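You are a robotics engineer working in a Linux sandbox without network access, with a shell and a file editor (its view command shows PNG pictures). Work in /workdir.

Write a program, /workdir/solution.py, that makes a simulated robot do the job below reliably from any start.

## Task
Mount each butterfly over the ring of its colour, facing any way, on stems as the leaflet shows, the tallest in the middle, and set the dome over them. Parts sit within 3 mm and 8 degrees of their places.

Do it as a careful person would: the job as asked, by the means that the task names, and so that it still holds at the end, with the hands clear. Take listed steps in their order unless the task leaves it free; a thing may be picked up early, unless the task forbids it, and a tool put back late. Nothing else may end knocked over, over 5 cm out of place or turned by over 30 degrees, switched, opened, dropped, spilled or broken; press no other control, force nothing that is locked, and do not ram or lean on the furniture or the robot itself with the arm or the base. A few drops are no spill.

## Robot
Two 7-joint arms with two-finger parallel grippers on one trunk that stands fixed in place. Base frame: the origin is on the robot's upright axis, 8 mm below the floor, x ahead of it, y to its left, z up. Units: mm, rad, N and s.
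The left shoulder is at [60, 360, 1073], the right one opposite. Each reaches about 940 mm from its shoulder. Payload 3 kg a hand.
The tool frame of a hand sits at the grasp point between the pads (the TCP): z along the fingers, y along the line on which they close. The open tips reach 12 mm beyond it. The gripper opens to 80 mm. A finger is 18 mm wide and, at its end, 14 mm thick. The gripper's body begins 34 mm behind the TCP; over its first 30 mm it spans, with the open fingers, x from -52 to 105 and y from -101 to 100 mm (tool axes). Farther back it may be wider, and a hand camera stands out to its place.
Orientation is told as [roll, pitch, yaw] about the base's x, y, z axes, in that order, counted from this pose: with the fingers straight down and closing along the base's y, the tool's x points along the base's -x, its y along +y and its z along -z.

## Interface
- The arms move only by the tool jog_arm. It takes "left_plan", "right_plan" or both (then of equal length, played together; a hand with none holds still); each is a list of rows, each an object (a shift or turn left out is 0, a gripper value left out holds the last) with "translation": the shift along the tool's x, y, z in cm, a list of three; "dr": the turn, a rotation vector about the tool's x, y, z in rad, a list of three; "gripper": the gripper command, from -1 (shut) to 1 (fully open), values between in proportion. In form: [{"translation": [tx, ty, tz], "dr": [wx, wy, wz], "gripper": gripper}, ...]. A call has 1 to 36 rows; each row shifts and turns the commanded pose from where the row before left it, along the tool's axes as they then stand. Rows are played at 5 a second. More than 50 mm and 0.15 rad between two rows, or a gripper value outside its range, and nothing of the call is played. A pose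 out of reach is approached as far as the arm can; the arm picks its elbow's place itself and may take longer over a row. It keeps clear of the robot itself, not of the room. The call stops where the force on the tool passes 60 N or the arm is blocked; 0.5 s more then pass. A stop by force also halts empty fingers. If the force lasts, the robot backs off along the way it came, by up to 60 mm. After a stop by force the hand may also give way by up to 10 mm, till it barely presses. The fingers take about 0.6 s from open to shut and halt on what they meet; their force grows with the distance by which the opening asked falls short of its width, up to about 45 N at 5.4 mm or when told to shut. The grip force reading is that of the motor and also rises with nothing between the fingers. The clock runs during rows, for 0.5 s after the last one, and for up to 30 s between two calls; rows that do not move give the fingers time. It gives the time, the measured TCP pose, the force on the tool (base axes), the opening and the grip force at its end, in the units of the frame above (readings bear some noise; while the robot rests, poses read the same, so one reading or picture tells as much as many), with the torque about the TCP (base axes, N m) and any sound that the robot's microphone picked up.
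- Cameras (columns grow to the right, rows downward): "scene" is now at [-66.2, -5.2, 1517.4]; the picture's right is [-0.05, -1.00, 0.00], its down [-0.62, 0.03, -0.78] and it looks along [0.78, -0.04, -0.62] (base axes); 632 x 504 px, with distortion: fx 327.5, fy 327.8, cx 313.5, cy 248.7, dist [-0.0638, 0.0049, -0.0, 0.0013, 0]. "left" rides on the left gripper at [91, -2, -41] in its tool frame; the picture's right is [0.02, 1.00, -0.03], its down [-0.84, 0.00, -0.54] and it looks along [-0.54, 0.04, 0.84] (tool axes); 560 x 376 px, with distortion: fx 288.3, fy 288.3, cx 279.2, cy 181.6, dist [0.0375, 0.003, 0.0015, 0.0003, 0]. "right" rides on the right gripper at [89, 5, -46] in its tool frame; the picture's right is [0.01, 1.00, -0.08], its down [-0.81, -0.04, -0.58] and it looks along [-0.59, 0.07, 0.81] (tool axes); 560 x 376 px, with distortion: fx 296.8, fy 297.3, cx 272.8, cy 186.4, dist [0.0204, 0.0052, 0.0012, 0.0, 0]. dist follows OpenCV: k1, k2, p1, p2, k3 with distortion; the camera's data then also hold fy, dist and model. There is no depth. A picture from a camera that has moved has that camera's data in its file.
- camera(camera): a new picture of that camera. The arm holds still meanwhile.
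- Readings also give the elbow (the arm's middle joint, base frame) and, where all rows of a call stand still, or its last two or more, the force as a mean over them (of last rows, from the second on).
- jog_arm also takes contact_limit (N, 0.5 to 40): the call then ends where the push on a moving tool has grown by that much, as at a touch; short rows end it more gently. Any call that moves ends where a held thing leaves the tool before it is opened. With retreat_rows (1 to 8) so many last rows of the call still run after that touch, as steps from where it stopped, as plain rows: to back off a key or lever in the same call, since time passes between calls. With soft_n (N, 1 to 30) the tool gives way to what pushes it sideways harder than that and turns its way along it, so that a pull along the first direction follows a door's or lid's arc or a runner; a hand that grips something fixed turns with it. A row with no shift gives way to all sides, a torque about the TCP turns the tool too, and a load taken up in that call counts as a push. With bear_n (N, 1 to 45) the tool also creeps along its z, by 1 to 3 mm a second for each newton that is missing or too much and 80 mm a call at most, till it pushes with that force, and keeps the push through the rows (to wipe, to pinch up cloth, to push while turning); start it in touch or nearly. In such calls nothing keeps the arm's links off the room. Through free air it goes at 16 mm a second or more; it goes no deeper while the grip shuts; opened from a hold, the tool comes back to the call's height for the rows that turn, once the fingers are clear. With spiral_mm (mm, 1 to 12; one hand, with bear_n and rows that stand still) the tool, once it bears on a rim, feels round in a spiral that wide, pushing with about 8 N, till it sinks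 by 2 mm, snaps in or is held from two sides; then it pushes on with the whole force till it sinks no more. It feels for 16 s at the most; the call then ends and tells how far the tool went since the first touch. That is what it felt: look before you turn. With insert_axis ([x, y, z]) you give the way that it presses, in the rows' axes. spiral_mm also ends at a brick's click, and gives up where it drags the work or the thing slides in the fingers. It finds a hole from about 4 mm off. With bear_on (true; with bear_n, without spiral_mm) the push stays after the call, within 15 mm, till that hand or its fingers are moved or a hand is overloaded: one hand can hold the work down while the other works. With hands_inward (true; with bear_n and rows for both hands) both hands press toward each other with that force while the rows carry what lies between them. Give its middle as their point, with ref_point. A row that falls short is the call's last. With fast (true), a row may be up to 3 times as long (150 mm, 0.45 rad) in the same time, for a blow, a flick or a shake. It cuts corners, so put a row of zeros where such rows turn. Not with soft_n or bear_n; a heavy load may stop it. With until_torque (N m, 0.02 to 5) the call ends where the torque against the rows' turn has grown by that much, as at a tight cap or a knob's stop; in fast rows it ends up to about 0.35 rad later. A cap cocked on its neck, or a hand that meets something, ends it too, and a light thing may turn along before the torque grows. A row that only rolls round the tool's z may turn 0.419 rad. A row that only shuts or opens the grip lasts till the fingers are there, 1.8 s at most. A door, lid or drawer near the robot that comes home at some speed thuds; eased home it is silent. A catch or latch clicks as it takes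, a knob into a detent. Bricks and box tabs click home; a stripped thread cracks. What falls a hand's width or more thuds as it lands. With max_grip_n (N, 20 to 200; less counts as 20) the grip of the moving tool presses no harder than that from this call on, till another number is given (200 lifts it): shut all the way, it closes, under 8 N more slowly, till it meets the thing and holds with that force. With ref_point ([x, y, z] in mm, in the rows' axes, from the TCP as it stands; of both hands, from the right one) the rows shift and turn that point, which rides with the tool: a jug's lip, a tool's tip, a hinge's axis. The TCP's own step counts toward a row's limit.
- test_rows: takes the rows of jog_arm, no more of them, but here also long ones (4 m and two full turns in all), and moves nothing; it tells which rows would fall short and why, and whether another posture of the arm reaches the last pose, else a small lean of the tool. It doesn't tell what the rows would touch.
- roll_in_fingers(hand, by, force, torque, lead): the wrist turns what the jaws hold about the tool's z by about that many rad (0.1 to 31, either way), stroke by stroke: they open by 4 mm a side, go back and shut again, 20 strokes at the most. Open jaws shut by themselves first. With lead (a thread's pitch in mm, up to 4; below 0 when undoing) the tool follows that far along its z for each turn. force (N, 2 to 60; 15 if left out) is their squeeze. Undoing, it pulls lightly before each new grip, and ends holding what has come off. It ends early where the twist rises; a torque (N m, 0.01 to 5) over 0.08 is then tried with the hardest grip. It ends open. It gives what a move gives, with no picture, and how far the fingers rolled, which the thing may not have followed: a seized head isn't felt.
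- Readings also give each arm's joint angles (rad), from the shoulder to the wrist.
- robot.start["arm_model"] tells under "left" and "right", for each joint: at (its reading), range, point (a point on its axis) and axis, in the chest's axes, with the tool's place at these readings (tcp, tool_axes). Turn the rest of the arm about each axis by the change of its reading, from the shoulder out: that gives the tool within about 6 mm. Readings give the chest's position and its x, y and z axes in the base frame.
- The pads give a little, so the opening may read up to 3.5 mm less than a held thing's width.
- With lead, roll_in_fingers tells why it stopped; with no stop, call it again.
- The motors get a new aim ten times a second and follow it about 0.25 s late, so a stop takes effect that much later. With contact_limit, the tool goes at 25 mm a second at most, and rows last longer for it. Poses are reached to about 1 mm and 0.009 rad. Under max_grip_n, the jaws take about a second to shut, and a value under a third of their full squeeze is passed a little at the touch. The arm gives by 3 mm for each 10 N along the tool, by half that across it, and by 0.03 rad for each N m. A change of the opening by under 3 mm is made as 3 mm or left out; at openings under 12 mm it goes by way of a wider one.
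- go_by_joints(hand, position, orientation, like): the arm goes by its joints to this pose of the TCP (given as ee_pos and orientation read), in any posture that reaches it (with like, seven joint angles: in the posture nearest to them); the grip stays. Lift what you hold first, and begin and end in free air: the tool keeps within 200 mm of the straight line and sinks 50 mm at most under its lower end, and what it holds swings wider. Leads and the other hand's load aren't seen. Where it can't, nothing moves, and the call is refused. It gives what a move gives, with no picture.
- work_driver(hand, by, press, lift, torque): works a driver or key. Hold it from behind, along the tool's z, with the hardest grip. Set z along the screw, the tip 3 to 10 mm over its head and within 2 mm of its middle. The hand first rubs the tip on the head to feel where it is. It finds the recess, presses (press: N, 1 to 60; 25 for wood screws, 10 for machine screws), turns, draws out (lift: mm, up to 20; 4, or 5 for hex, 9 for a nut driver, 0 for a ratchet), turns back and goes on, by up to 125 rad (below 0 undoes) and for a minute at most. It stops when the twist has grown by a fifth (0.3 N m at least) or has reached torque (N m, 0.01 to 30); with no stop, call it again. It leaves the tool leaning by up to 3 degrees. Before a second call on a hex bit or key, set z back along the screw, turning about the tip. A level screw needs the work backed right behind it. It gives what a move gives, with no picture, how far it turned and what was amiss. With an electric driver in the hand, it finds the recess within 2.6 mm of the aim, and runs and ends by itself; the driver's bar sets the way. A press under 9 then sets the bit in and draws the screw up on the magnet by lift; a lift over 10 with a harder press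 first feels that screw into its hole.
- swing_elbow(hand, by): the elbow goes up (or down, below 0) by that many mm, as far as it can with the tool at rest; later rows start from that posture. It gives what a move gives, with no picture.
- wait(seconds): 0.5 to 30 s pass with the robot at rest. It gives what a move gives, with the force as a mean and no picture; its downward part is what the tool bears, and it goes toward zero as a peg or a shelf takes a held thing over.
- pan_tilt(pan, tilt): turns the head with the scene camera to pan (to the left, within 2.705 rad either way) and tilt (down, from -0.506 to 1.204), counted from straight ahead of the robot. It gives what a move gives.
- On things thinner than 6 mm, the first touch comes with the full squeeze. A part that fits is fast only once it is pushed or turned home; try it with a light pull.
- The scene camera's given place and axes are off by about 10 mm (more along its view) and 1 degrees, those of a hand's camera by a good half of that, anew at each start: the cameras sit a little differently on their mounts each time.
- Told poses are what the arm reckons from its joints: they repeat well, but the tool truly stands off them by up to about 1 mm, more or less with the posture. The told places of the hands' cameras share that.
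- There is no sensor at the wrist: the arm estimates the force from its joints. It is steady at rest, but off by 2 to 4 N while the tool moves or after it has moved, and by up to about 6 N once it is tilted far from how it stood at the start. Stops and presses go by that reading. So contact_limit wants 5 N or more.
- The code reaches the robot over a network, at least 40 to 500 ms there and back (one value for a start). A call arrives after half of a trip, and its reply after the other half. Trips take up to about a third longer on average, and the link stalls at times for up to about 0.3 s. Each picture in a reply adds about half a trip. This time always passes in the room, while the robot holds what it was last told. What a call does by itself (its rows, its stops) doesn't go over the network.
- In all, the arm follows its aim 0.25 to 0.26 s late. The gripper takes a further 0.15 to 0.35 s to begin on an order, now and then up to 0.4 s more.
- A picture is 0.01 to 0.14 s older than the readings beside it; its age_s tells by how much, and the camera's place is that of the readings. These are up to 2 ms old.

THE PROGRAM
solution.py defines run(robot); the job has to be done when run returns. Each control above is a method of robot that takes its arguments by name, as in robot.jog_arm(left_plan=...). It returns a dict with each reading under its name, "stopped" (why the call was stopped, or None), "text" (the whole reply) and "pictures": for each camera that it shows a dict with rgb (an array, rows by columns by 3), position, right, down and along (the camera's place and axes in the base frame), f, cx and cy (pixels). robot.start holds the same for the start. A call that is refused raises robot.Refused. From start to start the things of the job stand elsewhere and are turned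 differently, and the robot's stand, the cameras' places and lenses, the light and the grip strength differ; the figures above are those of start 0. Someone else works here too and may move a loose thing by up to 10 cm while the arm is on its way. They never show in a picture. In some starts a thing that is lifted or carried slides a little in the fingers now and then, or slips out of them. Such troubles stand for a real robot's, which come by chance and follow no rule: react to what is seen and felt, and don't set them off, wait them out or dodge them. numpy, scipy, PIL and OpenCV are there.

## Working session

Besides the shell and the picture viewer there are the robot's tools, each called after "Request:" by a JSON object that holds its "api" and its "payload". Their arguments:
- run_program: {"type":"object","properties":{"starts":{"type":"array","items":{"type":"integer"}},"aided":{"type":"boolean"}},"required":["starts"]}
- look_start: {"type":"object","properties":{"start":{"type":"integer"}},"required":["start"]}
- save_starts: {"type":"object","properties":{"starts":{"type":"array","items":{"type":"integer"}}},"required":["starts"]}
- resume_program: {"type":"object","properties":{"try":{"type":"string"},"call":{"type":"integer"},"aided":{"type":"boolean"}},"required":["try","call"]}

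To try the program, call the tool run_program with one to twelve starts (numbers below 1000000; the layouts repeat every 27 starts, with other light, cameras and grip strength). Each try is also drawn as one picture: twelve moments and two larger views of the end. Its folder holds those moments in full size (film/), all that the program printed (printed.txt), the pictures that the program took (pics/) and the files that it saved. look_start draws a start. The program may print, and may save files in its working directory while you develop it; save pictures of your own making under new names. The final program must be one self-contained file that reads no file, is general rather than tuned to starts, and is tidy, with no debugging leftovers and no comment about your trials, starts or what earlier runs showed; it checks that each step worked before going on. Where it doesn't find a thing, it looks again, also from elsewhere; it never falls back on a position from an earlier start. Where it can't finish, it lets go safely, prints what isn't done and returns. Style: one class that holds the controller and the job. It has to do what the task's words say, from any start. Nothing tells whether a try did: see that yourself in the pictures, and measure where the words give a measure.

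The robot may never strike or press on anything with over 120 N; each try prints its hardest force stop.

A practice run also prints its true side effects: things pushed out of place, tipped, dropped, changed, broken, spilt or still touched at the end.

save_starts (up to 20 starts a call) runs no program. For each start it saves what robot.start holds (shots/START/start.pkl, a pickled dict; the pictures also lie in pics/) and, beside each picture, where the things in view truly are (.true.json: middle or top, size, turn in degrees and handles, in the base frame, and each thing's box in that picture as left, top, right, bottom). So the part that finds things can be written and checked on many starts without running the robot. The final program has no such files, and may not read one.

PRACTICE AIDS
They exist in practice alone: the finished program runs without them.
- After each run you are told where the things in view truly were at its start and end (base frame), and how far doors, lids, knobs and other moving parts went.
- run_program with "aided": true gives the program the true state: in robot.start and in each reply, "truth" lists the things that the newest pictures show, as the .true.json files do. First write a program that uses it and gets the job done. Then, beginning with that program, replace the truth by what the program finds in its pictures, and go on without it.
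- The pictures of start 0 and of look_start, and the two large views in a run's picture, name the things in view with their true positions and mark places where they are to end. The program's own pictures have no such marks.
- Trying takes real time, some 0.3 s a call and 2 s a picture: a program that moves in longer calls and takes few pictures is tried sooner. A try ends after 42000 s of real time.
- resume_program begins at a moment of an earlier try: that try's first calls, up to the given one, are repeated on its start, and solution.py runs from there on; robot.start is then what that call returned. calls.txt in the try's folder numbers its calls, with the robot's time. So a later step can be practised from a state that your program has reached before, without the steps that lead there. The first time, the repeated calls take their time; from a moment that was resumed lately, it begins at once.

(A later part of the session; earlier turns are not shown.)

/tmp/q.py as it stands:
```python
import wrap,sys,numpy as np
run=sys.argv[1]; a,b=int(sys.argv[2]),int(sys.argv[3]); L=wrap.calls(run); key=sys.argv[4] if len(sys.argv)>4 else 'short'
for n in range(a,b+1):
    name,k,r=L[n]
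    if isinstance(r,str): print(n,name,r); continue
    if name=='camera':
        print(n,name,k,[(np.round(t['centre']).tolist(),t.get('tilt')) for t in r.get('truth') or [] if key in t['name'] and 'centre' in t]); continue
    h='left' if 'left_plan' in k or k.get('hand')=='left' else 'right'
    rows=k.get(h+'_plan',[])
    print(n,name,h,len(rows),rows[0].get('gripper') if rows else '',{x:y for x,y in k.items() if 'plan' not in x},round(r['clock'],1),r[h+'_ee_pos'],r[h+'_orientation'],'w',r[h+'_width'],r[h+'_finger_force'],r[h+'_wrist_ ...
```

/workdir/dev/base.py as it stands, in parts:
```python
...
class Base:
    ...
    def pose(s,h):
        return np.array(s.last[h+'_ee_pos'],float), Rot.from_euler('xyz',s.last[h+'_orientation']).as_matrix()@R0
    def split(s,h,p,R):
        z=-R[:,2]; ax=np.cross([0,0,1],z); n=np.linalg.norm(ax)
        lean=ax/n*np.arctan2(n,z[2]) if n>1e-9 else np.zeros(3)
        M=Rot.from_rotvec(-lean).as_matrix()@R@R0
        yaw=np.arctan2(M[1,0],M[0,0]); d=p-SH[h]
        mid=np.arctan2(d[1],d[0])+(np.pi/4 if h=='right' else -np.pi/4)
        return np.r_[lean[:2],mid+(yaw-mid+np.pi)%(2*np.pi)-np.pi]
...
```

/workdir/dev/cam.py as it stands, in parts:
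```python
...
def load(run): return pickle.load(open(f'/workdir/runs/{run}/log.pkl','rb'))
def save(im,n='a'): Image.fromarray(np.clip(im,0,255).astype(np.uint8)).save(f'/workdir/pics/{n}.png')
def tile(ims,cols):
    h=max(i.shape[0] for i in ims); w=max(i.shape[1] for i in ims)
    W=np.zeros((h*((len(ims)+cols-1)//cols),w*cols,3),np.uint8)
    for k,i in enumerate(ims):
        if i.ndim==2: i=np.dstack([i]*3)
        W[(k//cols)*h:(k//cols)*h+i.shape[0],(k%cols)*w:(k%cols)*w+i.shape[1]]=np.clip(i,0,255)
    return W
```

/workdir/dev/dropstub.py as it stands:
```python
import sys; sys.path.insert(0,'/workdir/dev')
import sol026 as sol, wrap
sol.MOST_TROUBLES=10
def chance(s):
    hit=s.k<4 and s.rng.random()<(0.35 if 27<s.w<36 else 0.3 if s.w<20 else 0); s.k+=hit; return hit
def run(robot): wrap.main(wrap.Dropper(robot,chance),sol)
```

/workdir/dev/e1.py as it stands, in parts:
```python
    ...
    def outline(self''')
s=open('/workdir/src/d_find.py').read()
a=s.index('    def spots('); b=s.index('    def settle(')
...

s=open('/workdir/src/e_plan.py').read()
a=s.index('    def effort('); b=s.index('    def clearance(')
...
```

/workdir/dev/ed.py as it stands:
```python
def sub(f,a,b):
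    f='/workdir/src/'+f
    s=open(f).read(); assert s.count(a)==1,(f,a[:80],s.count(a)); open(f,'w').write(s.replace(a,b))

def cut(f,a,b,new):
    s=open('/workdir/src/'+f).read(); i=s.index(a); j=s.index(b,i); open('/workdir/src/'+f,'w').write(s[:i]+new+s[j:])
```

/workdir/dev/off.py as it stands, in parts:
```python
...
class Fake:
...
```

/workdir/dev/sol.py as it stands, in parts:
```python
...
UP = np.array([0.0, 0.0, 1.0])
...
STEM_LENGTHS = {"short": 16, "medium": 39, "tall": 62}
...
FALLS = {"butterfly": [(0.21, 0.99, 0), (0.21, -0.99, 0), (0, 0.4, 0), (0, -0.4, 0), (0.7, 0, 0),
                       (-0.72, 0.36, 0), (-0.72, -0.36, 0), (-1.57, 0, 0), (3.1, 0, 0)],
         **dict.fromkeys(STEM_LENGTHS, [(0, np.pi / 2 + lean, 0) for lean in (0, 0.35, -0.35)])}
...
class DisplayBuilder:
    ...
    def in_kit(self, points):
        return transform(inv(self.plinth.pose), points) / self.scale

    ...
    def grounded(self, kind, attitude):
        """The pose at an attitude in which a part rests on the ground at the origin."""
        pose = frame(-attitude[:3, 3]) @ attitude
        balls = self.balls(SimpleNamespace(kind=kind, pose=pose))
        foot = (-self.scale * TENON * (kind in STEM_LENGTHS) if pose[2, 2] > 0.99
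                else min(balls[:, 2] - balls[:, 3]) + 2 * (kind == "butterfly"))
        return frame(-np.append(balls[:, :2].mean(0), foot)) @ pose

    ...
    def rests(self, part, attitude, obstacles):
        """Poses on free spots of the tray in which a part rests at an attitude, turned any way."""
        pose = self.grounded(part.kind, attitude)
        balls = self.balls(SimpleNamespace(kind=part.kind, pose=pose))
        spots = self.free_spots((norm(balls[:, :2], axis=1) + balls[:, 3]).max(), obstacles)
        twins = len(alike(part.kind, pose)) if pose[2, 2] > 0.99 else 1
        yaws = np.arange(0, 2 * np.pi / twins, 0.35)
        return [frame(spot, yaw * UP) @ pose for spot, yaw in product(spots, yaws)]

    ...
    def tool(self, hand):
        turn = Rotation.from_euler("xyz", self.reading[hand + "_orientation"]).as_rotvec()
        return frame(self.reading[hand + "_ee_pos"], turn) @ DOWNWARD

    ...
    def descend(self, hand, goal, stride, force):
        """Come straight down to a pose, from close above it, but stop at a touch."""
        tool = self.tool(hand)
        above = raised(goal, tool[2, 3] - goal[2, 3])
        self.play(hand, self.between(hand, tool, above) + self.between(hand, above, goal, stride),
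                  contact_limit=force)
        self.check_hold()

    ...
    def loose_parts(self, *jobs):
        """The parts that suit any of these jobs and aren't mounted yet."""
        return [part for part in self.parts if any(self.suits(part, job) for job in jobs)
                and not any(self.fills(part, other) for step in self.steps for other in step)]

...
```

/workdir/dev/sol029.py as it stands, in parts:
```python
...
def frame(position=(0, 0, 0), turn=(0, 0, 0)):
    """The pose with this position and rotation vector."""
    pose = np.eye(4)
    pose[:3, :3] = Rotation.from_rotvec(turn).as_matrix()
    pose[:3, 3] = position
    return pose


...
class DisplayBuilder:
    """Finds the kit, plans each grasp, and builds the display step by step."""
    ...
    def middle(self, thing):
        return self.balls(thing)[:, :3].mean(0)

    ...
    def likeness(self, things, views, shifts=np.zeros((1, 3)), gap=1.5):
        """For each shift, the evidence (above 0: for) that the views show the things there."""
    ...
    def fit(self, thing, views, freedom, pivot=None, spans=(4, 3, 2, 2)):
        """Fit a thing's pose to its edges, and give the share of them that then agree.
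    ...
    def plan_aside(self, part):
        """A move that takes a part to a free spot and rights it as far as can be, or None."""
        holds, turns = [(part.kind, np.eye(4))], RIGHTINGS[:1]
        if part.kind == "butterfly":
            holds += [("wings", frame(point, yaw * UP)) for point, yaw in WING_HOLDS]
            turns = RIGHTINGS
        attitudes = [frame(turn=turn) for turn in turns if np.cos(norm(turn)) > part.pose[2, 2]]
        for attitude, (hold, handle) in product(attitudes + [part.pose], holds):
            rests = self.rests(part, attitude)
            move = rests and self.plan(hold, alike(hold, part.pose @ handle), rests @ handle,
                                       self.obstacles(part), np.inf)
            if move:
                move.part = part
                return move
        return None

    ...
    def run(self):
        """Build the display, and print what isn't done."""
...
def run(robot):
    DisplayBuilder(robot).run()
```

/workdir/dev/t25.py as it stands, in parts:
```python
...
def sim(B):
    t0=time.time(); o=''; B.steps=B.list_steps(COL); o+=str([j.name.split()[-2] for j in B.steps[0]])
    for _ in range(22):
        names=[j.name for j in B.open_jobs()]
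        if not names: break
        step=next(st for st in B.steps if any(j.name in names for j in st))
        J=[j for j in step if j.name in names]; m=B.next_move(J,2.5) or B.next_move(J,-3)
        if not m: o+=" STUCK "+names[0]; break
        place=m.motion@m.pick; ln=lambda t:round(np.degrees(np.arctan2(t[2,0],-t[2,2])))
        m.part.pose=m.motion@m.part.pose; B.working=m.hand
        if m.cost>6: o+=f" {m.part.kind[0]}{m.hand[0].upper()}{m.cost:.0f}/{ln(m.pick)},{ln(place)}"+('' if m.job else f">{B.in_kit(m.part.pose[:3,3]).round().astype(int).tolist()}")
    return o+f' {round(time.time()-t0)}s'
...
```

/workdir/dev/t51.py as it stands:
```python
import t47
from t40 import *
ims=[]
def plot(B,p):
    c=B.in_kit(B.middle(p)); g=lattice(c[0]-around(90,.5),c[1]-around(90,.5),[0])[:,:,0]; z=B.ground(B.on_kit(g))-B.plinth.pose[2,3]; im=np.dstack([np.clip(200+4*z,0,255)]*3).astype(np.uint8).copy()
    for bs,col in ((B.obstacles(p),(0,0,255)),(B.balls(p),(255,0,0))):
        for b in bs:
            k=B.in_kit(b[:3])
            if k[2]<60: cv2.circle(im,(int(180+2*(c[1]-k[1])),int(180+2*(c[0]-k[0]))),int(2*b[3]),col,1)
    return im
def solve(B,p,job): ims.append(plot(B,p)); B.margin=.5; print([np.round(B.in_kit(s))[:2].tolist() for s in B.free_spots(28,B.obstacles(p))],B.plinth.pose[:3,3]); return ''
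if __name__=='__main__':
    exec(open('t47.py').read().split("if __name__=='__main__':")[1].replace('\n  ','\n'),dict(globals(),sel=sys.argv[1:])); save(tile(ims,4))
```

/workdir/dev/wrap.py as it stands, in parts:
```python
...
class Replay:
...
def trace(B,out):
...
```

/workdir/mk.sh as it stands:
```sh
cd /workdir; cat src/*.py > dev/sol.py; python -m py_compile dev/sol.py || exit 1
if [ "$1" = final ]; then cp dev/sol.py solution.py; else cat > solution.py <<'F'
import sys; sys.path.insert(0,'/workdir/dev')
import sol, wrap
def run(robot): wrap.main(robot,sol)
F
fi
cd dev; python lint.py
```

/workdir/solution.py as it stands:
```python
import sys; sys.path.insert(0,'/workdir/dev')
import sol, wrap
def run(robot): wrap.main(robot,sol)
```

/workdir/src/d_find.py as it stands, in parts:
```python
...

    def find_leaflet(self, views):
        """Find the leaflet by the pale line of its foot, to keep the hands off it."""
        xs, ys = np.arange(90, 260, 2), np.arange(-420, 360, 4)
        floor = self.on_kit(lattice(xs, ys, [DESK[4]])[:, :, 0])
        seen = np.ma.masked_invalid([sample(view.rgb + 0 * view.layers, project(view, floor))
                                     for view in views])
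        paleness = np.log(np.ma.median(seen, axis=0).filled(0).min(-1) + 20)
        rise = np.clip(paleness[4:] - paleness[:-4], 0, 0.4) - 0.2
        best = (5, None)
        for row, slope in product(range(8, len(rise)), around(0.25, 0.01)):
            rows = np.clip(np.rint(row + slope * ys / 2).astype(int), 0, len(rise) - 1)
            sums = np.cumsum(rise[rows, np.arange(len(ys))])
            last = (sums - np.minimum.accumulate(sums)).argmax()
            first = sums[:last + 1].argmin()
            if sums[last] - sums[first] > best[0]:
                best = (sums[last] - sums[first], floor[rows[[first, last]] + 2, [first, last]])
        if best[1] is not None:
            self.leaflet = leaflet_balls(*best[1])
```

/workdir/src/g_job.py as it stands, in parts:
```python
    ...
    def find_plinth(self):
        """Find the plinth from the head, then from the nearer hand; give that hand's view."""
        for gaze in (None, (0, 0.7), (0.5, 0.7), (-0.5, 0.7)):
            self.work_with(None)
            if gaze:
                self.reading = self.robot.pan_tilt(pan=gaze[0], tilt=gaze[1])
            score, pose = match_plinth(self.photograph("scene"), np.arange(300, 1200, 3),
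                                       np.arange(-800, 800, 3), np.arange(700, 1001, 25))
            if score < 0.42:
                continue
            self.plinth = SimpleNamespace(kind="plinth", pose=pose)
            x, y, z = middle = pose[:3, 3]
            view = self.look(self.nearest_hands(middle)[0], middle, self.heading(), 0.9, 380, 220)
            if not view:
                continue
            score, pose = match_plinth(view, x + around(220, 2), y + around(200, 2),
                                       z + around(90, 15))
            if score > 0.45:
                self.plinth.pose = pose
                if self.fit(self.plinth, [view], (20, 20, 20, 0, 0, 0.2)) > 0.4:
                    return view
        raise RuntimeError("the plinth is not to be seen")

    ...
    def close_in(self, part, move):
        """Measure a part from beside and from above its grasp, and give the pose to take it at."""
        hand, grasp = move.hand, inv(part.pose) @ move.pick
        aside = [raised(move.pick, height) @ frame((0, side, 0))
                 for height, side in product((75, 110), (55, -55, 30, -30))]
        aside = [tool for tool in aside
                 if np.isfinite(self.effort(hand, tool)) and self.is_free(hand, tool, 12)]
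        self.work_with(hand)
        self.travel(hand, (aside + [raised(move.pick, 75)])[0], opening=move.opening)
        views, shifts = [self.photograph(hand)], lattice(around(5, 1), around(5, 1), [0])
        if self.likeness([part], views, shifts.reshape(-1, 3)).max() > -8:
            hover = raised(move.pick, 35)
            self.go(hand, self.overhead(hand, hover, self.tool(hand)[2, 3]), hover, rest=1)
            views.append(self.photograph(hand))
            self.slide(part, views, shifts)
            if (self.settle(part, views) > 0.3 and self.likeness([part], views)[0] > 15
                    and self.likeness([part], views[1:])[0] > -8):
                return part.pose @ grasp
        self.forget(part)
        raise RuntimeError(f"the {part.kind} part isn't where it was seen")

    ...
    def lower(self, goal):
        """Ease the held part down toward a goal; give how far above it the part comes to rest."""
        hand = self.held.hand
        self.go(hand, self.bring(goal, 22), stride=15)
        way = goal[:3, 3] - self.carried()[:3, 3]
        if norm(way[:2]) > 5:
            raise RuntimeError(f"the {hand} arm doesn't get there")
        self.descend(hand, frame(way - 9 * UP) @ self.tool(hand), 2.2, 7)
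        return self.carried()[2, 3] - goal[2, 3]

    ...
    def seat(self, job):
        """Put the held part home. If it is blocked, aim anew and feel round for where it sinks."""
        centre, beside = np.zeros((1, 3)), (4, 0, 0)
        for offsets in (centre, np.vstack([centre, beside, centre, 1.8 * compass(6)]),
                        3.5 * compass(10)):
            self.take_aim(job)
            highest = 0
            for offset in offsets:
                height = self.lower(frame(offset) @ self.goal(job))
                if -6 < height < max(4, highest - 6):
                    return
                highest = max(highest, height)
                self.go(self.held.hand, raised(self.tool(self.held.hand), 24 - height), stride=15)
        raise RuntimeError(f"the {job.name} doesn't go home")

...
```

```bash
cd /workdir && for f in runs/01[3-9]_*/trace.txt runs/02[0-9]_*/trace.txt; do awk -v f=$f '/TAKE/{t=$0; d=0} /TRUE-est/{n++; s=$0; gsub(/.*axes\) \[|\]/,"",s); split(s,a," "); m=sqrt(a[1]^2+a[2]^2+a[3]^2); if(!d && ($NF>3 || m>5.5) && t!~/dome/){d=1; split(t,b," "); print f,$1,b[4],s}}' $f; done | sed 's/runs.//; s/_start/ /; s/.trace.txt//; s/  */ /g'; cd dev; PYTHONPATH=. python /tmp/q.py 029_start183 284 290 xx | cut -c1-150
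```

```text
015 8 [159 butterfly 1.1 0.1 5.4 tilt 0
016 14 [202 butterfly 1.9 0.8 6.2 tilt 0
016 14 [354 butterfly 1.9 0.6 6.5 tilt 1
016 3 [158 butterfly 1.5 -1.1 5.5 tilt 0
017 125 [194 butterfly 0.1 0.2 7.6 tilt 1
023 163 [224 butterfly 0.9 -0. 5.9 tilt 0
026 174 [300 butterfly 1. -0.1 -0.3 tilt 4
029 180 [197 medium 5.8 -1.4 -3.5 tilt 1
029 183 [235 butterfly 0.6 1.1 6.1 tilt 7
029 183 [290 butterfly -2.6 -0.4 1.5 tilt 18
284 jog_arm left 4 None {} 738.5 [663.7, -22.0, 907.5] [-0.005, 0.005, -1.333] w 42.1 0.1 [1.6, -1.4, -0.7] None None 
285 camera {'camera': 'left'} []
286 jog_arm left 8 None {'contact_limit': 10} 741.3 [667.1, -17.5, 873.8] [0.001, -0.002, -1.314] w 42.1 0.0 [2.3, -0.9, 0.3] None None 
287 jog_arm left 1 -1.0 {'max_grip_n': 25} 743.1 [666.3, -18.3, 873.6] [0.004, 0.0, -1.311] w 31.9 26.1 [-0.8, -1.3, 1.0] None None 
288 jog_arm left 19 None {} 747.7 [702.7, 190.8, 986.5] [-0.003, 0.004, 0.522] w 31.9 25.5 [1.4, -1.6, -1.6] None None 
289 jog_arm left 2 None {} 748.9 [702.0, 189.4, 986.5] [-0.003, 0.004, 0.52] w 31.9 25.5 [1.1, -1.5, -0.9] None None 
290 camera {'camera': 'left'} []
```

```bash
cd /workdir/dev && ls /tmp/g | sed 's/_.*//' | sort | uniq -c; grep -l "/tmp/g" *.py; cat > t52.py <<'E'
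from off import *
import sol029 as m
def go(run,stop):
    A=m.DisplayBuilder(wrap.Replay(run,stop)); f=A.settle; o=[]
    def settle(part,views):
        r=f(part,views)
        if part.kind=='butterfly' and len(views)==2 and any(part is p for p in A.parts) and part.pose[2,2]>.99:
            q=SimpleNamespace(**vars(part)); keep=A.parts; A.parts=[p for p in keep if p is not part]
            for _ in range(2): r2=A.fit(q,views,(4,4,4,.15,.15,.2),frame(A.middle(q)))
            o.append(f"{A.robot.n}:{np.degrees(np.arccos(q.pose[2,2])):.0f}({A.likeness([part],views)[0]:.0f}>{A.likeness([q],views)[0]:.0f})"); A.parts=keep
        return r
    A.settle=settle
    try: A.run()
    except wrap.End as e: pass
    print(run,*o)
go(sys.argv[1],int(sys.argv[2]))
E
(timeout 570 python t52.py 029_start183 290 > /tmp/o0 2>&1 &  timeout 570 python t52.py 029_start186 195 > /tmp/o1 2>&1; wait); cat /tmp/o0 /tmp/o1 | grep -v Trouble
```

```text
      8 measure
      8 review
grab.py
off.py
029_start183 162:1(92>93) 179:1(98>98) 198:0(98>98) 213:1(97>97) 268:1(98>98) 285:17(33>95)
029_start186 159:1(98>98) 174:1(97>97) 191:1(97>97)
```

```bash
cd /workdir/dev && cat > /tmp/e.py <<'E'
from ed import *
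sub('d_find.py','''    def find_leaflet''','''    def allow_lean(self, part, views):
        """Let a part lean any way, if that suits the views far better."""
        pose, score = part.pose, self.likeness([part], views)[0]
        for _ in range(2):
            self.fit(part, views, (4, 4, 4, 0.15, 0.15, 0.2), frame(self.middle(part)))
        if self.likeness([part], views)[0] < score + 15:
            part.pose = pose

    def find_leaflet''')
sub('g_job.py','''                return part.pose @ grasp
''','''                if part.kind == "butterfly":
                    self.allow_lean(part, views)
                return part.pose @ grasp
''')
sub('g_job.py','''        self.descend(hand, frame(way - 9 * UP) @ self.tool(hand), 2.2, 7)
''','''        beyond = 20 if self.held.part.kind in STEM_LENGTHS else 9
        self.descend(hand, frame(way - beyond * UP) @ self.tool(hand), 2.2, 7)
''')
sub('g_job.py','''            highest = 0
''','''            highest = -np.inf
''')
sub('g_job.py','''                if -6 < height < max(4, highest - 6):
''','''                if -6 < height < 4 or (self.reading["stopped"] and height < highest - 6):
''')
E
PYTHONPATH=. python /tmp/e.py; sh ../mk.sh; cd ..; grep -E "TAKE|!!|detect|FORGET" runs/029_start180/trace.txt | awk '/go home/{f=1} f' | grep -v "detect.*) $" | sed 's/RuntimeError//; s/  */ /g' | cut -c1-100 | head -16;  grep -E "TAKE|!!|detect|FORGET" runs/029_start180/trace.txt | head -12 | tail -5 | cut -c1-100
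```

```text
1553 lines; long: []
[227 530] !! mount ("the medium stem of the purple ring doesn't go home")
[240 562] TAKE medium left cost 0.0 [(0, -30), (0, 0)] [-90. -89.5 -9.7]
[255 584] TAKE short left cost 1.4 [(0, -40), (0, -40)] [-124.4 -182.6 -21.1]
[262 597] FORGET short [-124.3 -182. -21.1]
[262 597] !! go ('the short part left the fingers')
[270 610] FORGET butterfly [ -69. -147.8 -14.2]
[270 610] detect 1 butterfly 4 (60,) b[-69, -148, -11]L:166
[292 679] detect 1 short 14 (28,) s[210, -580, -28]L:88
[292 679] TAKE short right cost 0.5 [(-15, 20), (-15, 20)] [ 117.6 -380.3 -22.1]
[307 735] TAKE short right cost 4.8 [(-15, -40), (-15, -10)] [ -11.9 -448.7 -21.3]
[321 757] TAKE short right RELAY cost 2.4 [(-10, -92), (-10, 28)] [ 210. -579.5 -26.6]
[326 793] FORGET short [ 210.3 -578.8 -26.6]
[326 793] !! close_in ("the short part isn't where it was seen")
[357 872] !! advance ("the short stem of the white ring isn't found")
[365 916] FORGET butterfly [ -68.7 -383. -14.1]
[387 982] detect 1 butterfly 14 (28,) b[-69, -383, -14]:128
[43 101] detect 1 medium 4 (60,) m[110, -306, -18]L:173
[43 101] TAKE medium  left  cost 1.4 [(-20, -40), (-20, 0)] [  56.8 -236.6   -9.7]
[60 153] TAKE medium  right  cost 0.4 [(-5, 10), (-5, 30)] [  78.3 -264.6   -7.8]
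[77 184] TAKE tall  right  cost 0.3 [(-10, 0), (-10, 30)] [  65.2 -410.2   -9.7]
[84 195]   FORGET tall [  65.1 -409.8   -9.7]
```

```bash
cd /workdir/dev && cat > /tmp/e.py <<'E'
from ed import *
sub('e_plan.py','''        pose = self.grounded(part.kind, attitude)
''','''        if part.kind in STEM_LENGTHS and attitude[2, 2] < 0.99:
            attitude = frame(turn=FALLS[part.kind][0])
        pose = self.grounded(part.kind, attitude)
''')
E
PYTHONPATH=. python /tmp/e.py; sh ../mk.sh; sed -i 's/m=B.next_move(J,2.5) or B.next_move(J,-3)/m=B.any_move(J); o+="!" if B.margin<0 else "~" if B.margin<1 else ""/' t25.py;  (python t25.py "range(0,27,2)" > /tmp/o0 2>&1 &  python t25.py "range(1,27,2)" > /tmp/o1 2>&1; wait); sort -n /tmp/o0 /tmp/o1 | grep -v "\[\] [0-9]*s$"; cd ..; cp dev/sol.py dev/sol030.py; sed 's/sol026/sol030/; s/MOST_TROUBLES=10/MOST_TROUBLES=9/; s/s.k<4/s.k<2/; s/0.35 if/0.25 if/; s/0.3 if/0.2 if/' dev/dropstub.py > solution.py
```

```text
1555 lines; long: []
0 ['yellow'] bR7/35,35 5s
1 [] sR8/-15,-15>[-90, -90, -10] bR8/5,5>[-20, -229, -22] 13s
2 [] bR7/0,0>[-30, -241, -22] 11s
4 [] bR6/0,0>[-19, -130, -22] 7s
5 [] sR8/-5,-5>[-90, -90, -10] bR12/5,5>[-20, -379, -22] 26s
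14 ['yellow'] 6s
15 [] sR12/0,0>[-3, -128, -16] sL6/-25,65 27s
23 ['yellow']~ sR8/-15,-15>[30, -137, -16]~! sR23/5,5>[28, -124, -16] sR15/30,30>[-63, 111, -16] 103s
24 [] bR6/0,0>[21, -141, -22] 9s
```

Request:
{"api": "run_program", "payload": {"starts": [187,188,190,191,192,193], "aided": true}}

```text
start 187: the program ran to its end; ended at 1689 s after 551 calls; force stops 0; side effects: none; picture: runs/030_start187/film.png
truly, at the start (base frame, mm): tall brass stem middle [759.0, -185.0, 881.0], turned 14.0 degrees; enamel butterfly middle [660.0, -51.0, 859.0], turned -111.0 degrees; medium brass stem middle [749.0, -314.0, 872.0], turned -103.0 degrees; enamel butterfly middle [644.0, -126.0, 859.0], turned -108.0 degrees; short brass stem middle [815.0, -213.0, 847.0], turned -126.0 degrees; enamel butterfly middle [689.0, -253.0, 859.0], turned -117.0 degrees; medium brass stem middle [785.0, -153.0, 872.0], turned 117.0 degrees; enamel butterfly middle [627.0, -201.0, 859.0], turned -96.0 degrees; short brass stem middle [794.0, -276.0, 847.0], turned 145.0 degrees; enamel butterfly middle [722.0, -104.0, 859.0], turned -91.0 degrees; medium brass stem middle [751.0, -65.0, 870.0], turned -74.0 degrees; enamel butterfly middle [611.0, -275.0, 859.0], turned -100.0 degrees; short brass stem middle [739.0, -244.0, 859.0], turned -152.0 degrees; enamel butterfly middle [706.0, -179.0, 859.0], turned -93.0 degrees; display dome middle [884.0, 356.0, 907.0], turned 62.0 degrees; butterfly plinth middle [757.0, 76.0, 852.0], turned -103.0 degrees
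truly, at the end (base frame, mm): tall brass stem middle [768.0, 76.0, 890.0], turned 36.0 degrees; enamel butterfly middle [768.0, 76.0, 934.0], turned -110.0 degrees; medium brass stem middle [759.0, 28.0, 879.0], turned -69.0 degrees; enamel butterfly middle [759.0, 28.0, 912.0], turned -40.0 degrees; short brass stem middle [776.0, 123.0, 868.0], turned -67.0 degrees; enamel butterfly middle [805.0, 45.0, 889.0], turned -110.0 degrees; medium brass stem middle [730.0, 108.0, 879.0], turned 128.0 degrees; enamel butterfly middle [813.0, 92.0, 912.0], turned -30.0 degrees; short brass stem middle [805.0, 45.0, 868.0], turned -74.0 degrees; enamel butterfly middle [795.0, 71.0, 875.0], turned -126.0 degrees; medium brass stem middle [814.0, 92.0, 879.0], turned -119.0 degrees; enamel butterfly middle [730.0, 108.0, 912.0], turned -150.0 degrees; short brass stem middle [722.0, 60.0, 868.0], turned -110.0 degrees; enamel butterfly middle [723.0, 60.0, 889.0], turned -159.0 degrees; display dome middle [886.0, 360.0, 907.0], turned 64.0 degrees
truly, parts that move: curling wand switch turns from 0 (shut) to 50 (open) degrees: -0 at the start, -0 to -0 on the way, -0 at the end; wide middle drawer slides from 0 (shut) to 240 (open) mm: 44 at the start, 44 to 44 on the way, 44 at the end; roller drawer slides from 0 (shut) to 240 (open) mm: 35.6 at the start, 35.6 to 35.6 on the way, 35.6 at the end
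Trouble: the short part left the fingers
Trouble: the short stem of the yellow ring isn't plainly seen in its place
Trouble: the fingers didn't close on the short part
Trouble: the butterfly part left the fingers
Trouble: the white butterfly can't be reached
Trouble: the white butterfly can't be reached
Trouble: the white butterfly can't be reached
Trouble: the white butterfly isn't found
Trouble: the white butterfly isn't found
Trouble: the white butterfly isn't found
Not done: white butterfly, dome
real 2820 calls 549

start 188: the program ran to its end; ended at 1308 s after 444 calls; force stops 0; side effects: none; picture: runs/030_start188/film.png
truly, at the start (base frame, mm): tall brass stem middle [775.0, -138.0, 881.0], turned 158.0 degrees; enamel butterfly middle [690.0, 58.0, 859.0], turned -67.0 degrees; medium brass stem middle [769.0, 37.0, 872.0], turned -86.0 degrees; enamel butterfly middle [625.0, 7.0, 859.0], turned -85.0 degrees; short brass stem middle [598.0, -32.0, 858.0], turned 26.0 degrees; enamel butterfly middle [704.0, -18.0, 859.0], turned -70.0 degrees; medium brass stem middle [776.0, -4.0, 872.0], turned 44.0 degrees; enamel butterfly middle [718.0, -95.0, 859.0], turned -94.0 degrees; short brass stem middle [826.0, -169.0, 847.0], turned 115.0 degrees; enamel butterfly middle [653.0, -147.0, 859.0], turned -77.0 degrees; medium brass stem middle [763.0, -44.0, 870.0], turned 44.0 degrees; enamel butterfly middle [639.0, -70.0, 859.0], turned -74.0 degrees; short brass stem middle [600.0, -126.0, 847.0], turned -46.0 degrees; enamel butterfly middle [611.0, 84.0, 859.0], turned -88.0 degrees; display dome middle [589.0, 502.0, 911.0], turned 171.0 degrees; butterfly plinth middle [652.0, 242.0, 851.0], turned -80.0 degrees
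truly, at the end (base frame, mm): tall brass stem middle [652.0, 242.0, 891.0], turned 176.0 degrees; enamel butterfly middle [653.0, 243.0, 935.0], turned 51.0 degrees; medium brass stem middle [690.0, 273.0, 879.0], turned -66.0 degrees; enamel butterfly middle [661.0, 193.0, 912.0], turned -19.0 degrees; short brass stem middle [643.0, 290.0, 868.0], turned 85.0 degrees; enamel butterfly middle [699.0, 225.0, 889.0], turned -20.0 degrees; medium brass stem middle [772.0, 6.0, 877.0], turned 54.0 degrees; enamel butterfly middle [690.0, 274.0, 912.0], turned -70.0 degrees; short brass stem middle [615.0, 210.0, 868.0], turned 105.0 degrees; enamel butterfly middle [642.0, 290.0, 889.0], turned -40.0 degrees; medium brass stem middle [661.0, 193.0, 879.0], turned 45.0 degrees; enamel butterfly middle [639.0, -70.0, 859.0], turned -74.0 degrees; short brass stem middle [699.0, 225.0, 868.0], turned -6.0 degrees; enamel butterfly middle [615.0, 210.0, 889.0], turned 0.0 degrees; display dome middle [589.0, 502.0, 911.0], turned 171.0 degrees
truly, parts that move: curling wand switch turns from 0 (shut) to 50 (open) degrees: -0 at the start, -0 to -0 on the way, -0 at the end; roller drawer slides from 0 (shut) to 240 (open) mm: 0 at the start, 0 to 0 on the way, 0 at the end; lavender oil bottle pump slides from 0 (shut) to 14 (open) mm: -0 at the start, -0 to -0 on the way, -0 at the end
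Trouble: the medium part left the fingers
Trouble: the medium stem of the purple ring isn't found
Trouble: the medium stem of the purple ring isn't found
Trouble: the short part left the fingers
Trouble: the medium stem of the purple ring can't be reached
Trouble: the medium stem of the purple ring can't be reached
Trouble: the medium stem of the purple ring can't be reached
Trouble: the medium stem of the purple ring can't be reached
Trouble: the medium stem of the purple ring can't be reached
Trouble: the medium stem of the purple ring can't be reached
Not done: medium stem of the purple ring, purple butterfly, dome
real 2188 calls 442

start 190: the program ran to its end; ended at 1395 s after 444 calls; force stops 0; side effects: none; picture: runs/030_start190/film.png
truly, at the start (base frame, mm): tall brass stem middle [785.0, 275.0, 874.0], turned -74.0 degrees; enamel butterfly middle [787.0, -41.0, 851.0], turned -87.0 degrees; medium brass stem middle [823.0, -261.0, 864.0], turned -100.0 degrees; enamel butterfly middle [772.0, -120.0, 851.0], turned -97.0 degrees; short brass stem middle [881.0, -226.0, 838.0], turned 46.0 degrees; enamel butterfly middle [676.0, -225.0, 851.0], turned -96.0 degrees; medium brass stem middle [855.0, -90.0, 864.0], turned -15.0 degrees; enamel butterfly middle [720.0, 12.0, 851.0], turned -114.0 degrees; short brass stem middle [750.0, -288.0, 838.0], turned 47.0 degrees; enamel butterfly middle [758.0, -200.0, 851.0], turned -115.0 degrees; medium brass stem middle [847.0, -133.0, 864.0], turned -38.0 degrees; enamel butterfly middle [690.0, -146.0, 851.0], turned -102.0 degrees; short brass stem middle [839.0, -176.0, 852.0], turned 59.0 degrees; enamel butterfly middle [705.0, -67.0, 851.0], turned -105.0 degrees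; display dome middle [820.0, 467.0, 902.0], turned -112.0 degrees; butterfly plinth middle [817.0, 149.0, 843.0], turned -100.0 degrees
truly, at the end (base frame, mm): tall brass stem middle [817.0, 150.0, 884.0], turned -84.0 degrees; enamel butterfly middle [769.0, 1.0, 842.0], turned 175.0 degrees; medium brass stem middle [808.0, 99.0, 872.0], turned -41.0 degrees; enamel butterfly middle [808.0, 99.0, 906.0], turned -130.0 degrees; short brass stem middle [763.0, 58.0, 837.0], turned -93.0 degrees; enamel butterfly middle [676.0, -225.0, 851.0], turned -96.0 degrees; medium brass stem middle [866.0, 167.0, 872.0], turned 8.0 degrees; enamel butterfly middle [789.0, 87.0, 867.0], turned -152.0 degrees; short brass stem middle [827.0, 200.0, 860.0], turned 5.0 degrees; enamel butterfly middle [826.0, 200.0, 882.0], turned 140.0 degrees; medium brass stem middle [778.0, 183.0, 872.0], turned -98.0 degrees; enamel butterfly middle [779.0, 183.0, 906.0], turned -20.0 degrees; short brass stem middle [768.0, 133.0, 860.0], turned 16.0 degrees; enamel butterfly middle [769.0, 129.0, 885.0], turned 20.0 degrees; display dome middle [820.0, 467.0, 902.0], turned -112.0 degrees
truly, parts that move: curling wand switch turns from 0 (shut) to 50 (open) degrees: -0 at the start, -0 to -0 on the way, -0 at the end; wide middle drawer slides from 0 (shut) to 240 (open) mm: 0 at the start, 0 to 0 on the way, 0 at the end; roller drawer slides from 0 (shut) to 240 (open) mm: 0 at the start, 0 to 0 on the way, 0 at the end; lavender oil bottle pump slides from 0 (shut) to 14 (open) mm: -0 at the start, -0 to -0 on the way, -0 at the end
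Trouble: the medium part left the fingers
Trouble: the short part left the fingers
Trouble: the short stem of the yellow ring can't be reached
Trouble: the short stem of the yellow ring can't be reached
Trouble: the butterfly part left the fingers
Trouble: the fingers can't get down to the butterfly part
Trouble: the orange butterfly isn't found
Trouble: the butterfly part isn't where it was seen
Trouble: the orange butterfly isn't found
Trouble: the butterfly part isn't where it was seen
Not done: short stem of the yellow ring, yellow butterfly, orange butterfly, green butterfly, blue butterfly, dome
real 2216 calls 442

start 191: the program ran to its end; ended at 1459 s after 490 calls; force stops 0; side effects: none; picture: runs/030_start191/film.png
truly, at the start (base frame, mm): tall brass stem middle [807.0, -211.0, 871.0], turned -104.0 degrees; enamel butterfly middle [653.0, -214.0, 846.0], turned -97.0 degrees; medium brass stem middle [762.0, -357.0, 857.0], turned 32.0 degrees; enamel butterfly middle [692.0, -61.0, 846.0], turned -112.0 degrees; short brass stem middle [796.0, -70.0, 846.0], turned 154.0 degrees; enamel butterfly middle [673.0, -138.0, 846.0], turned -113.0 degrees; medium brass stem middle [817.0, -170.0, 859.0], turned -179.0 degrees; enamel butterfly middle [634.0, -290.0, 846.0], turned -100.0 degrees; short brass stem middle [798.0, -116.0, 846.0], turned -117.0 degrees; enamel butterfly middle [735.0, -194.0, 846.0], turned -95.0 degrees; medium brass stem middle [796.0, -252.0, 859.0], turned 164.0 degrees; enamel butterfly middle [715.0, -270.0, 846.0], turned -119.0 degrees; short brass stem middle [810.0, -361.0, 834.0], turned 103.0 degrees; enamel butterfly middle [754.0, -118.0, 846.0], turned -91.0 degrees; display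 dome middle [794.0, 281.0, 899.0], turned -4.0 degrees; butterfly plinth middle [795.0, 66.0, 838.0], turned -104.0 degrees
truly, at the end (base frame, mm): tall brass stem middle [794.0, 48.0, 856.0], turned -176.0 degrees; enamel butterfly middle [653.0, -214.0, 846.0], turned -97.0 degrees; medium brass stem middle [783.0, 18.0, 867.0], turned 52.0 degrees; enamel butterfly middle [783.0, 18.0, 900.0], turned -130.0 degrees; short brass stem middle [831.0, 32.0, 855.0], turned -167.0 degrees; enamel butterfly middle [832.0, 32.0, 877.0], turned 0.0 degrees; medium brass stem middle [844.0, 80.0, 867.0], turned 104.0 degrees; enamel butterfly middle [844.0, 80.0, 900.0], turned -160.0 degrees; short brass stem middle [808.0, 115.0, 855.0], turned -17.0 degrees; enamel butterfly middle [807.0, 115.0, 877.0], turned 30.0 degrees; medium brass stem middle [760.0, 102.0, 867.0], turned 163.0 degrees; enamel butterfly middle [760.0, 102.0, 900.0], turned -140.0 degrees; short brass stem middle [748.0, 53.0, 855.0], turned 123.0 degrees; enamel butterfly middle [747.0, 53.0, 877.0], turned -160.0 degrees; display dome middle [794.0, 281.0, 899.0], turned -4.0 degrees
truly, parts that move: curling wand switch turns from 0 (shut) to 50 (open) degrees: -0 at the start, -0 to -0 on the way, -0 at the end; roller drawer slides from 0 (shut) to 240 (open) mm: 0 at the start, 0 to 0 on the way, 0 at the end
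Trouble: the tall part left the fingers
Trouble: the tall stem of the blue ring can't be reached
Trouble: the tall stem of the blue ring can't be reached
Trouble: the butterfly part left the fingers
Trouble: the tall stem of the blue ring can't be reached
Trouble: the tall stem of the blue ring can't be reached
Trouble: the tall stem of the blue ring can't be reached
Trouble: the tall stem of the blue ring can't be reached
Trouble: the tall stem of the blue ring can't be reached
Trouble: the tall stem of the blue ring can't be reached
Not done: tall stem of the blue ring, blue butterfly, dome
real 2163 calls 488

start 192: the program ran to its end; ended at 622 s after 318 calls; force stops 0; side effects: none; picture: runs/030_start192/film.png
truly, at the start (base frame, mm): tall brass stem middle [799.0, -265.0, 876.0], turned -97.0 degrees; enamel butterfly middle [653.0, -208.0, 851.0], turned -102.0 degrees; medium brass stem middle [784.0, -393.0, 864.0], turned 83.0 degrees; enamel butterfly middle [733.0, -177.0, 851.0], turned -84.0 degrees; short brass stem middle [640.0, 143.0, 838.0], turned 136.0 degrees; enamel butterfly middle [663.0, -128.0, 851.0], turned -105.0 degrees; medium brass stem middle [769.0, -157.0, 862.0], turned -179.0 degrees; enamel butterfly middle [634.0, -368.0, 851.0], turned -93.0 degrees; short brass stem middle [732.0, -401.0, 850.0], turned -6.0 degrees; enamel butterfly middle [714.0, -337.0, 851.0], turned -112.0 degrees; medium brass stem middle [794.0, -308.0, 864.0], turned -65.0 degrees; enamel butterfly middle [644.0, -288.0, 851.0], turned -84.0 degrees; short brass stem middle [781.0, -208.0, 850.0], turned -152.0 degrees; enamel butterfly middle [724.0, -257.0, 851.0], turned -87.0 degrees; display dome middle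 [756.0, 275.0, 905.0], turned -158.0 degrees; butterfly plinth middle [751.0, 15.0, 843.0], turned -97.0 degrees
truly, at the end (base frame, mm): tall brass stem middle [750.0, 15.0, 884.0], turned -77.0 degrees; enamel butterfly middle [750.0, 16.0, 929.0], turned -150.0 degrees; medium brass stem middle [798.0, 36.0, 872.0], turned 111.0 degrees; enamel butterfly middle [744.0, -35.0, 906.0], turned 71.0 degrees; enamel butterfly middle [791.0, -15.0, 882.0], turned -100.0 degrees; medium brass stem middle [744.0, -35.0, 872.0], turned -149.0 degrees; enamel butterfly middle [798.0, 36.0, 906.0], turned -180.0 degrees; enamel butterfly middle [757.0, 67.0, 882.0], turned 150.0 degrees; medium brass stem middle [709.0, 47.0, 872.0], turned -101.0 degrees; enamel butterfly middle [710.0, 47.0, 906.0], turned -100.0 degrees; short brass stem middle [704.0, -4.0, 860.0], turned -122.0 degrees; enamel butterfly middle [704.0, -4.0, 882.0], turned -161.0 degrees; display dome middle [749.0, 16.0, 918.0], turned -178.0 degrees
truly, parts that move: curling wand switch turns from 0 (shut) to 50 (open) degrees: -0 at the start, -0 to -0 on the way, -0 at the end; wide middle drawer slides from 0 (shut) to 240 (open) mm: 0 at the start, 0 to 0 on the way, 0 at the end; roller drawer slides from 0 (shut) to 240 (open) mm: 0 at the start, 0 to 0 on the way, 0 at the end; hair dryer switch turns from 0 (shut) to 50 (open) degrees: -0 at the start, -0 to -0 on the way, -0 at the end
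Trouble: the medium part left the fingers
Trouble: the butterfly part left the fingers
The display is complete.
real 1005 calls 316

start 193: the program ran to its end; ended at 1101 s after 405 calls; force stops 0; side effects: none; picture: runs/030_start193/film.png
truly, at the start (base frame, mm): tall brass stem middle [822.0, -240.0, 878.0], turned -104.0 degrees; enamel butterfly middle [674.0, -72.0, 853.0], turned -95.0 degrees; medium brass stem middle [823.0, -112.0, 866.0], turned 62.0 degrees; enamel butterfly middle [672.0, -231.0, 853.0], turned -95.0 degrees; short brass stem middle [623.0, -115.0, 841.0], turned -28.0 degrees; enamel butterfly middle [674.0, 8.0, 853.0], turned -98.0 degrees; medium brass stem middle [800.0, -69.0, 864.0], turned 107.0 degrees; enamel butterfly middle [748.0, -112.0, 853.0], turned -80.0 degrees; short brass stem middle [860.0, -140.0, 841.0], turned 36.0 degrees; enamel butterfly middle [673.0, -151.0, 853.0], turned -84.0 degrees; medium brass stem middle [822.0, -154.0, 866.0], turned -61.0 degrees; enamel butterfly middle [747.0, -192.0, 853.0], turned -105.0 degrees; short brass stem middle [625.0, 119.0, 841.0], turned 36.0 degrees; enamel butterfly middle [749.0, -33.0, 853.0], turned -77.0 degrees; display dome middle [717.0, 414.0, 906.0], turned 16.0 degrees; butterfly plinth middle [745.0, 158.0, 845.0], turned -90.0 degrees
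truly, at the end (base frame, mm): tall brass stem middle [796.0, 25.0, 839.0], turned -17.0 degrees; enamel butterfly middle [674.0, -72.0, 853.0], turned -95.0 degrees; medium brass stem middle [702.0, 184.0, 874.0], turned -81.0 degrees; enamel butterfly middle [746.0, 108.0, 907.0], turned -180.0 degrees; enamel butterfly middle [789.0, 132.0, 884.0], turned -30.0 degrees; medium brass stem middle [790.0, 183.0, 874.0], turned 107.0 degrees; enamel butterfly middle [790.0, 183.0, 907.0], turned -60.0 degrees; enamel butterfly middle [747.0, 208.0, 884.0], turned -10.0 degrees; medium brass stem middle [746.0, 108.0, 874.0], turned -72.0 degrees; enamel butterfly middle [702.0, 184.0, 907.0], turned -140.0 degrees; enamel butterfly middle [702.0, 133.0, 884.0], turned -40.0 degrees; display dome middle [717.0, 414.0, 906.0], turned 16.0 degrees
truly, parts that move: wide middle drawer slides from 0 (shut) to 240 (open) mm: 0 at the start, 0 to 0 on the way, 0 at the end; curling wand switch turns from 0 (shut) to 50 (open) degrees: -0 at the start, -0 to -0 on the way, -0 at the end; roller drawer slides from 0 (shut) to 240 (open) mm: 0 at the start, 0 to 0 on the way, 0 at the end
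Trouble: the medium part left the fingers
Trouble: the tall part left the fingers
Trouble: the tall stem of the blue ring can't be reached
Trouble: the tall stem of the blue ring can't be reached
Trouble: the tall part is turned otherwise than it seemed
Trouble: the tall stem of the blue ring can't be reached
Trouble: the tall stem of the blue ring can't be reached
Trouble: the tall stem of the blue ring can't be reached
Trouble: the tall stem of the blue ring can't be reached
Trouble: the tall part is turned otherwise than it seemed
Not done: tall stem of the blue ring, blue butterfly, dome
real 1598 calls 403
```

```bash
cd /workdir/dev && mkdir -p /tmp/stuck && cat > stuck.py <<'E'
"replay a run up to its first 'can't be reached' and save the state before that planning"
import sys,re,pickle,importlib,types,os,wrap
for run in sys.argv[1:]:
    T=open(f'/workdir/runs/{run}/trace.txt').read().split('\n'); i=[k for k,l in enumerate(T) if "can't be reached" in l][0]
    while 'planned' not in T[i] and 'TAKE' not in T[i] and not ('FORGET' in T[i] and ('planned' in T[i-1] or 'DONE' in T[i-1] or 'detect' in T[i-1])): i-=1
    n=int(T[i][1:].split()[0]); m=importlib.import_module('sol'+run[:3]); A=m.DisplayBuilder(wrap.Replay(run,n+60)); wrap.trace(A,open(os.devnull,'w')); f=A.next_move
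    def nm(jobs,margin):
        if A.robot.n>=n:
            st={k:v for k,v in A.__dict__.items() if k not in('robot','costs') and not isinstance(v,types.FunctionType)}
            st['steps']=[[types.SimpleNamespace(name=j.name,kind=j.kind,colour=j.colour,place=j.place,needs=getattr(j,'needs',[])) for j in s] for s in A.steps]
            pickle.dump((st,[j.name for j in jobs]),open(f'/tmp/stuck/{run}.pkl','wb')); raise wrap.End('saved')
        return f(jobs,margin)
    A.next_move=nm
    try: A.run()
    except wrap.End as e: print(run,n,e,flush=True)
E
(python stuck.py 030_start187 030_start191 030_start193 029_start186 > /tmp/o0 2>&1 &  python stuck.py 030_start190 030_start188 029_start181 > /tmp/o1 2>&1; wait); cat /tmp/o0 /tmp/o1 | grep -v Trouble
```

```text
Still running in the background as job /tmp/bash_jobs.1000/affa79cc1ce7 (pid 9593).
```

```bash
cd /workdir/dev && cat /tmp/bash_jobs.1000/affa79cc1ce7/stdout; cat > t53.py <<'E'
from t51 import *
def stuck(pat='*'):
    for f in sorted(glob.glob(f'/tmp/stuck/*{pat}.pkl')):
        st,names=pickle.load(open(f,'rb')); B=DisplayBuilder(Fake([{'read':{}}])); B.__dict__.update(st); B.eased=[]; J=[j for s in B.steps for j in s if j.name in names]
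        yield f[-7:-4],B,J
if __name__=='__main__':
    for n,B,J in stuck():
        for p in B.loose_parts(*J):
            if p.pose[2,2]<.99: ims.append(cv2.resize(plot(B,p),(300,300),interpolation=cv2.INTER_AREA)); print(n,p.kind,B.in_kit(B.middle(p)).round(),p.pose[:3,2],B.plinth.pose[:2,3].round())
    save(tile(ims,4))
E
python t53.py
```

```text
030_start187 287 saved
030_start191 93 saved
030_start193 127 saved
029_start186 305 saved
030_start190 187 saved
030_start188 329 saved
029_start181 153 saved
181 medium [  56. -208.  -16.] [0.2 1.  0. ] [691.  69.]
186 butterfly [ -34. -329.   -8.] [0.7 0.5 0.6] [739. 166.]
186 butterfly [ -30. -127.   -9.] [ 0.7 -0.5  0.5] [739. 166.]
187 butterfly [36.  1. 15.] [ 0.7 -0.1  0.7] [767.  76.]
188 medium [ 21. 328. -19.] [ 0.9  0.3 -0.3] [652. 242.]
190 short [-37. -98. -17.] [-1.  0. -0.] [818. 149.]
191 tall [  3. -17.   6.] [-0.1  1.   0. ] [795.  66.]
193 tall [  51. -130.  -17.] [ 0.3  1.  -0. ] [745. 158.]
```

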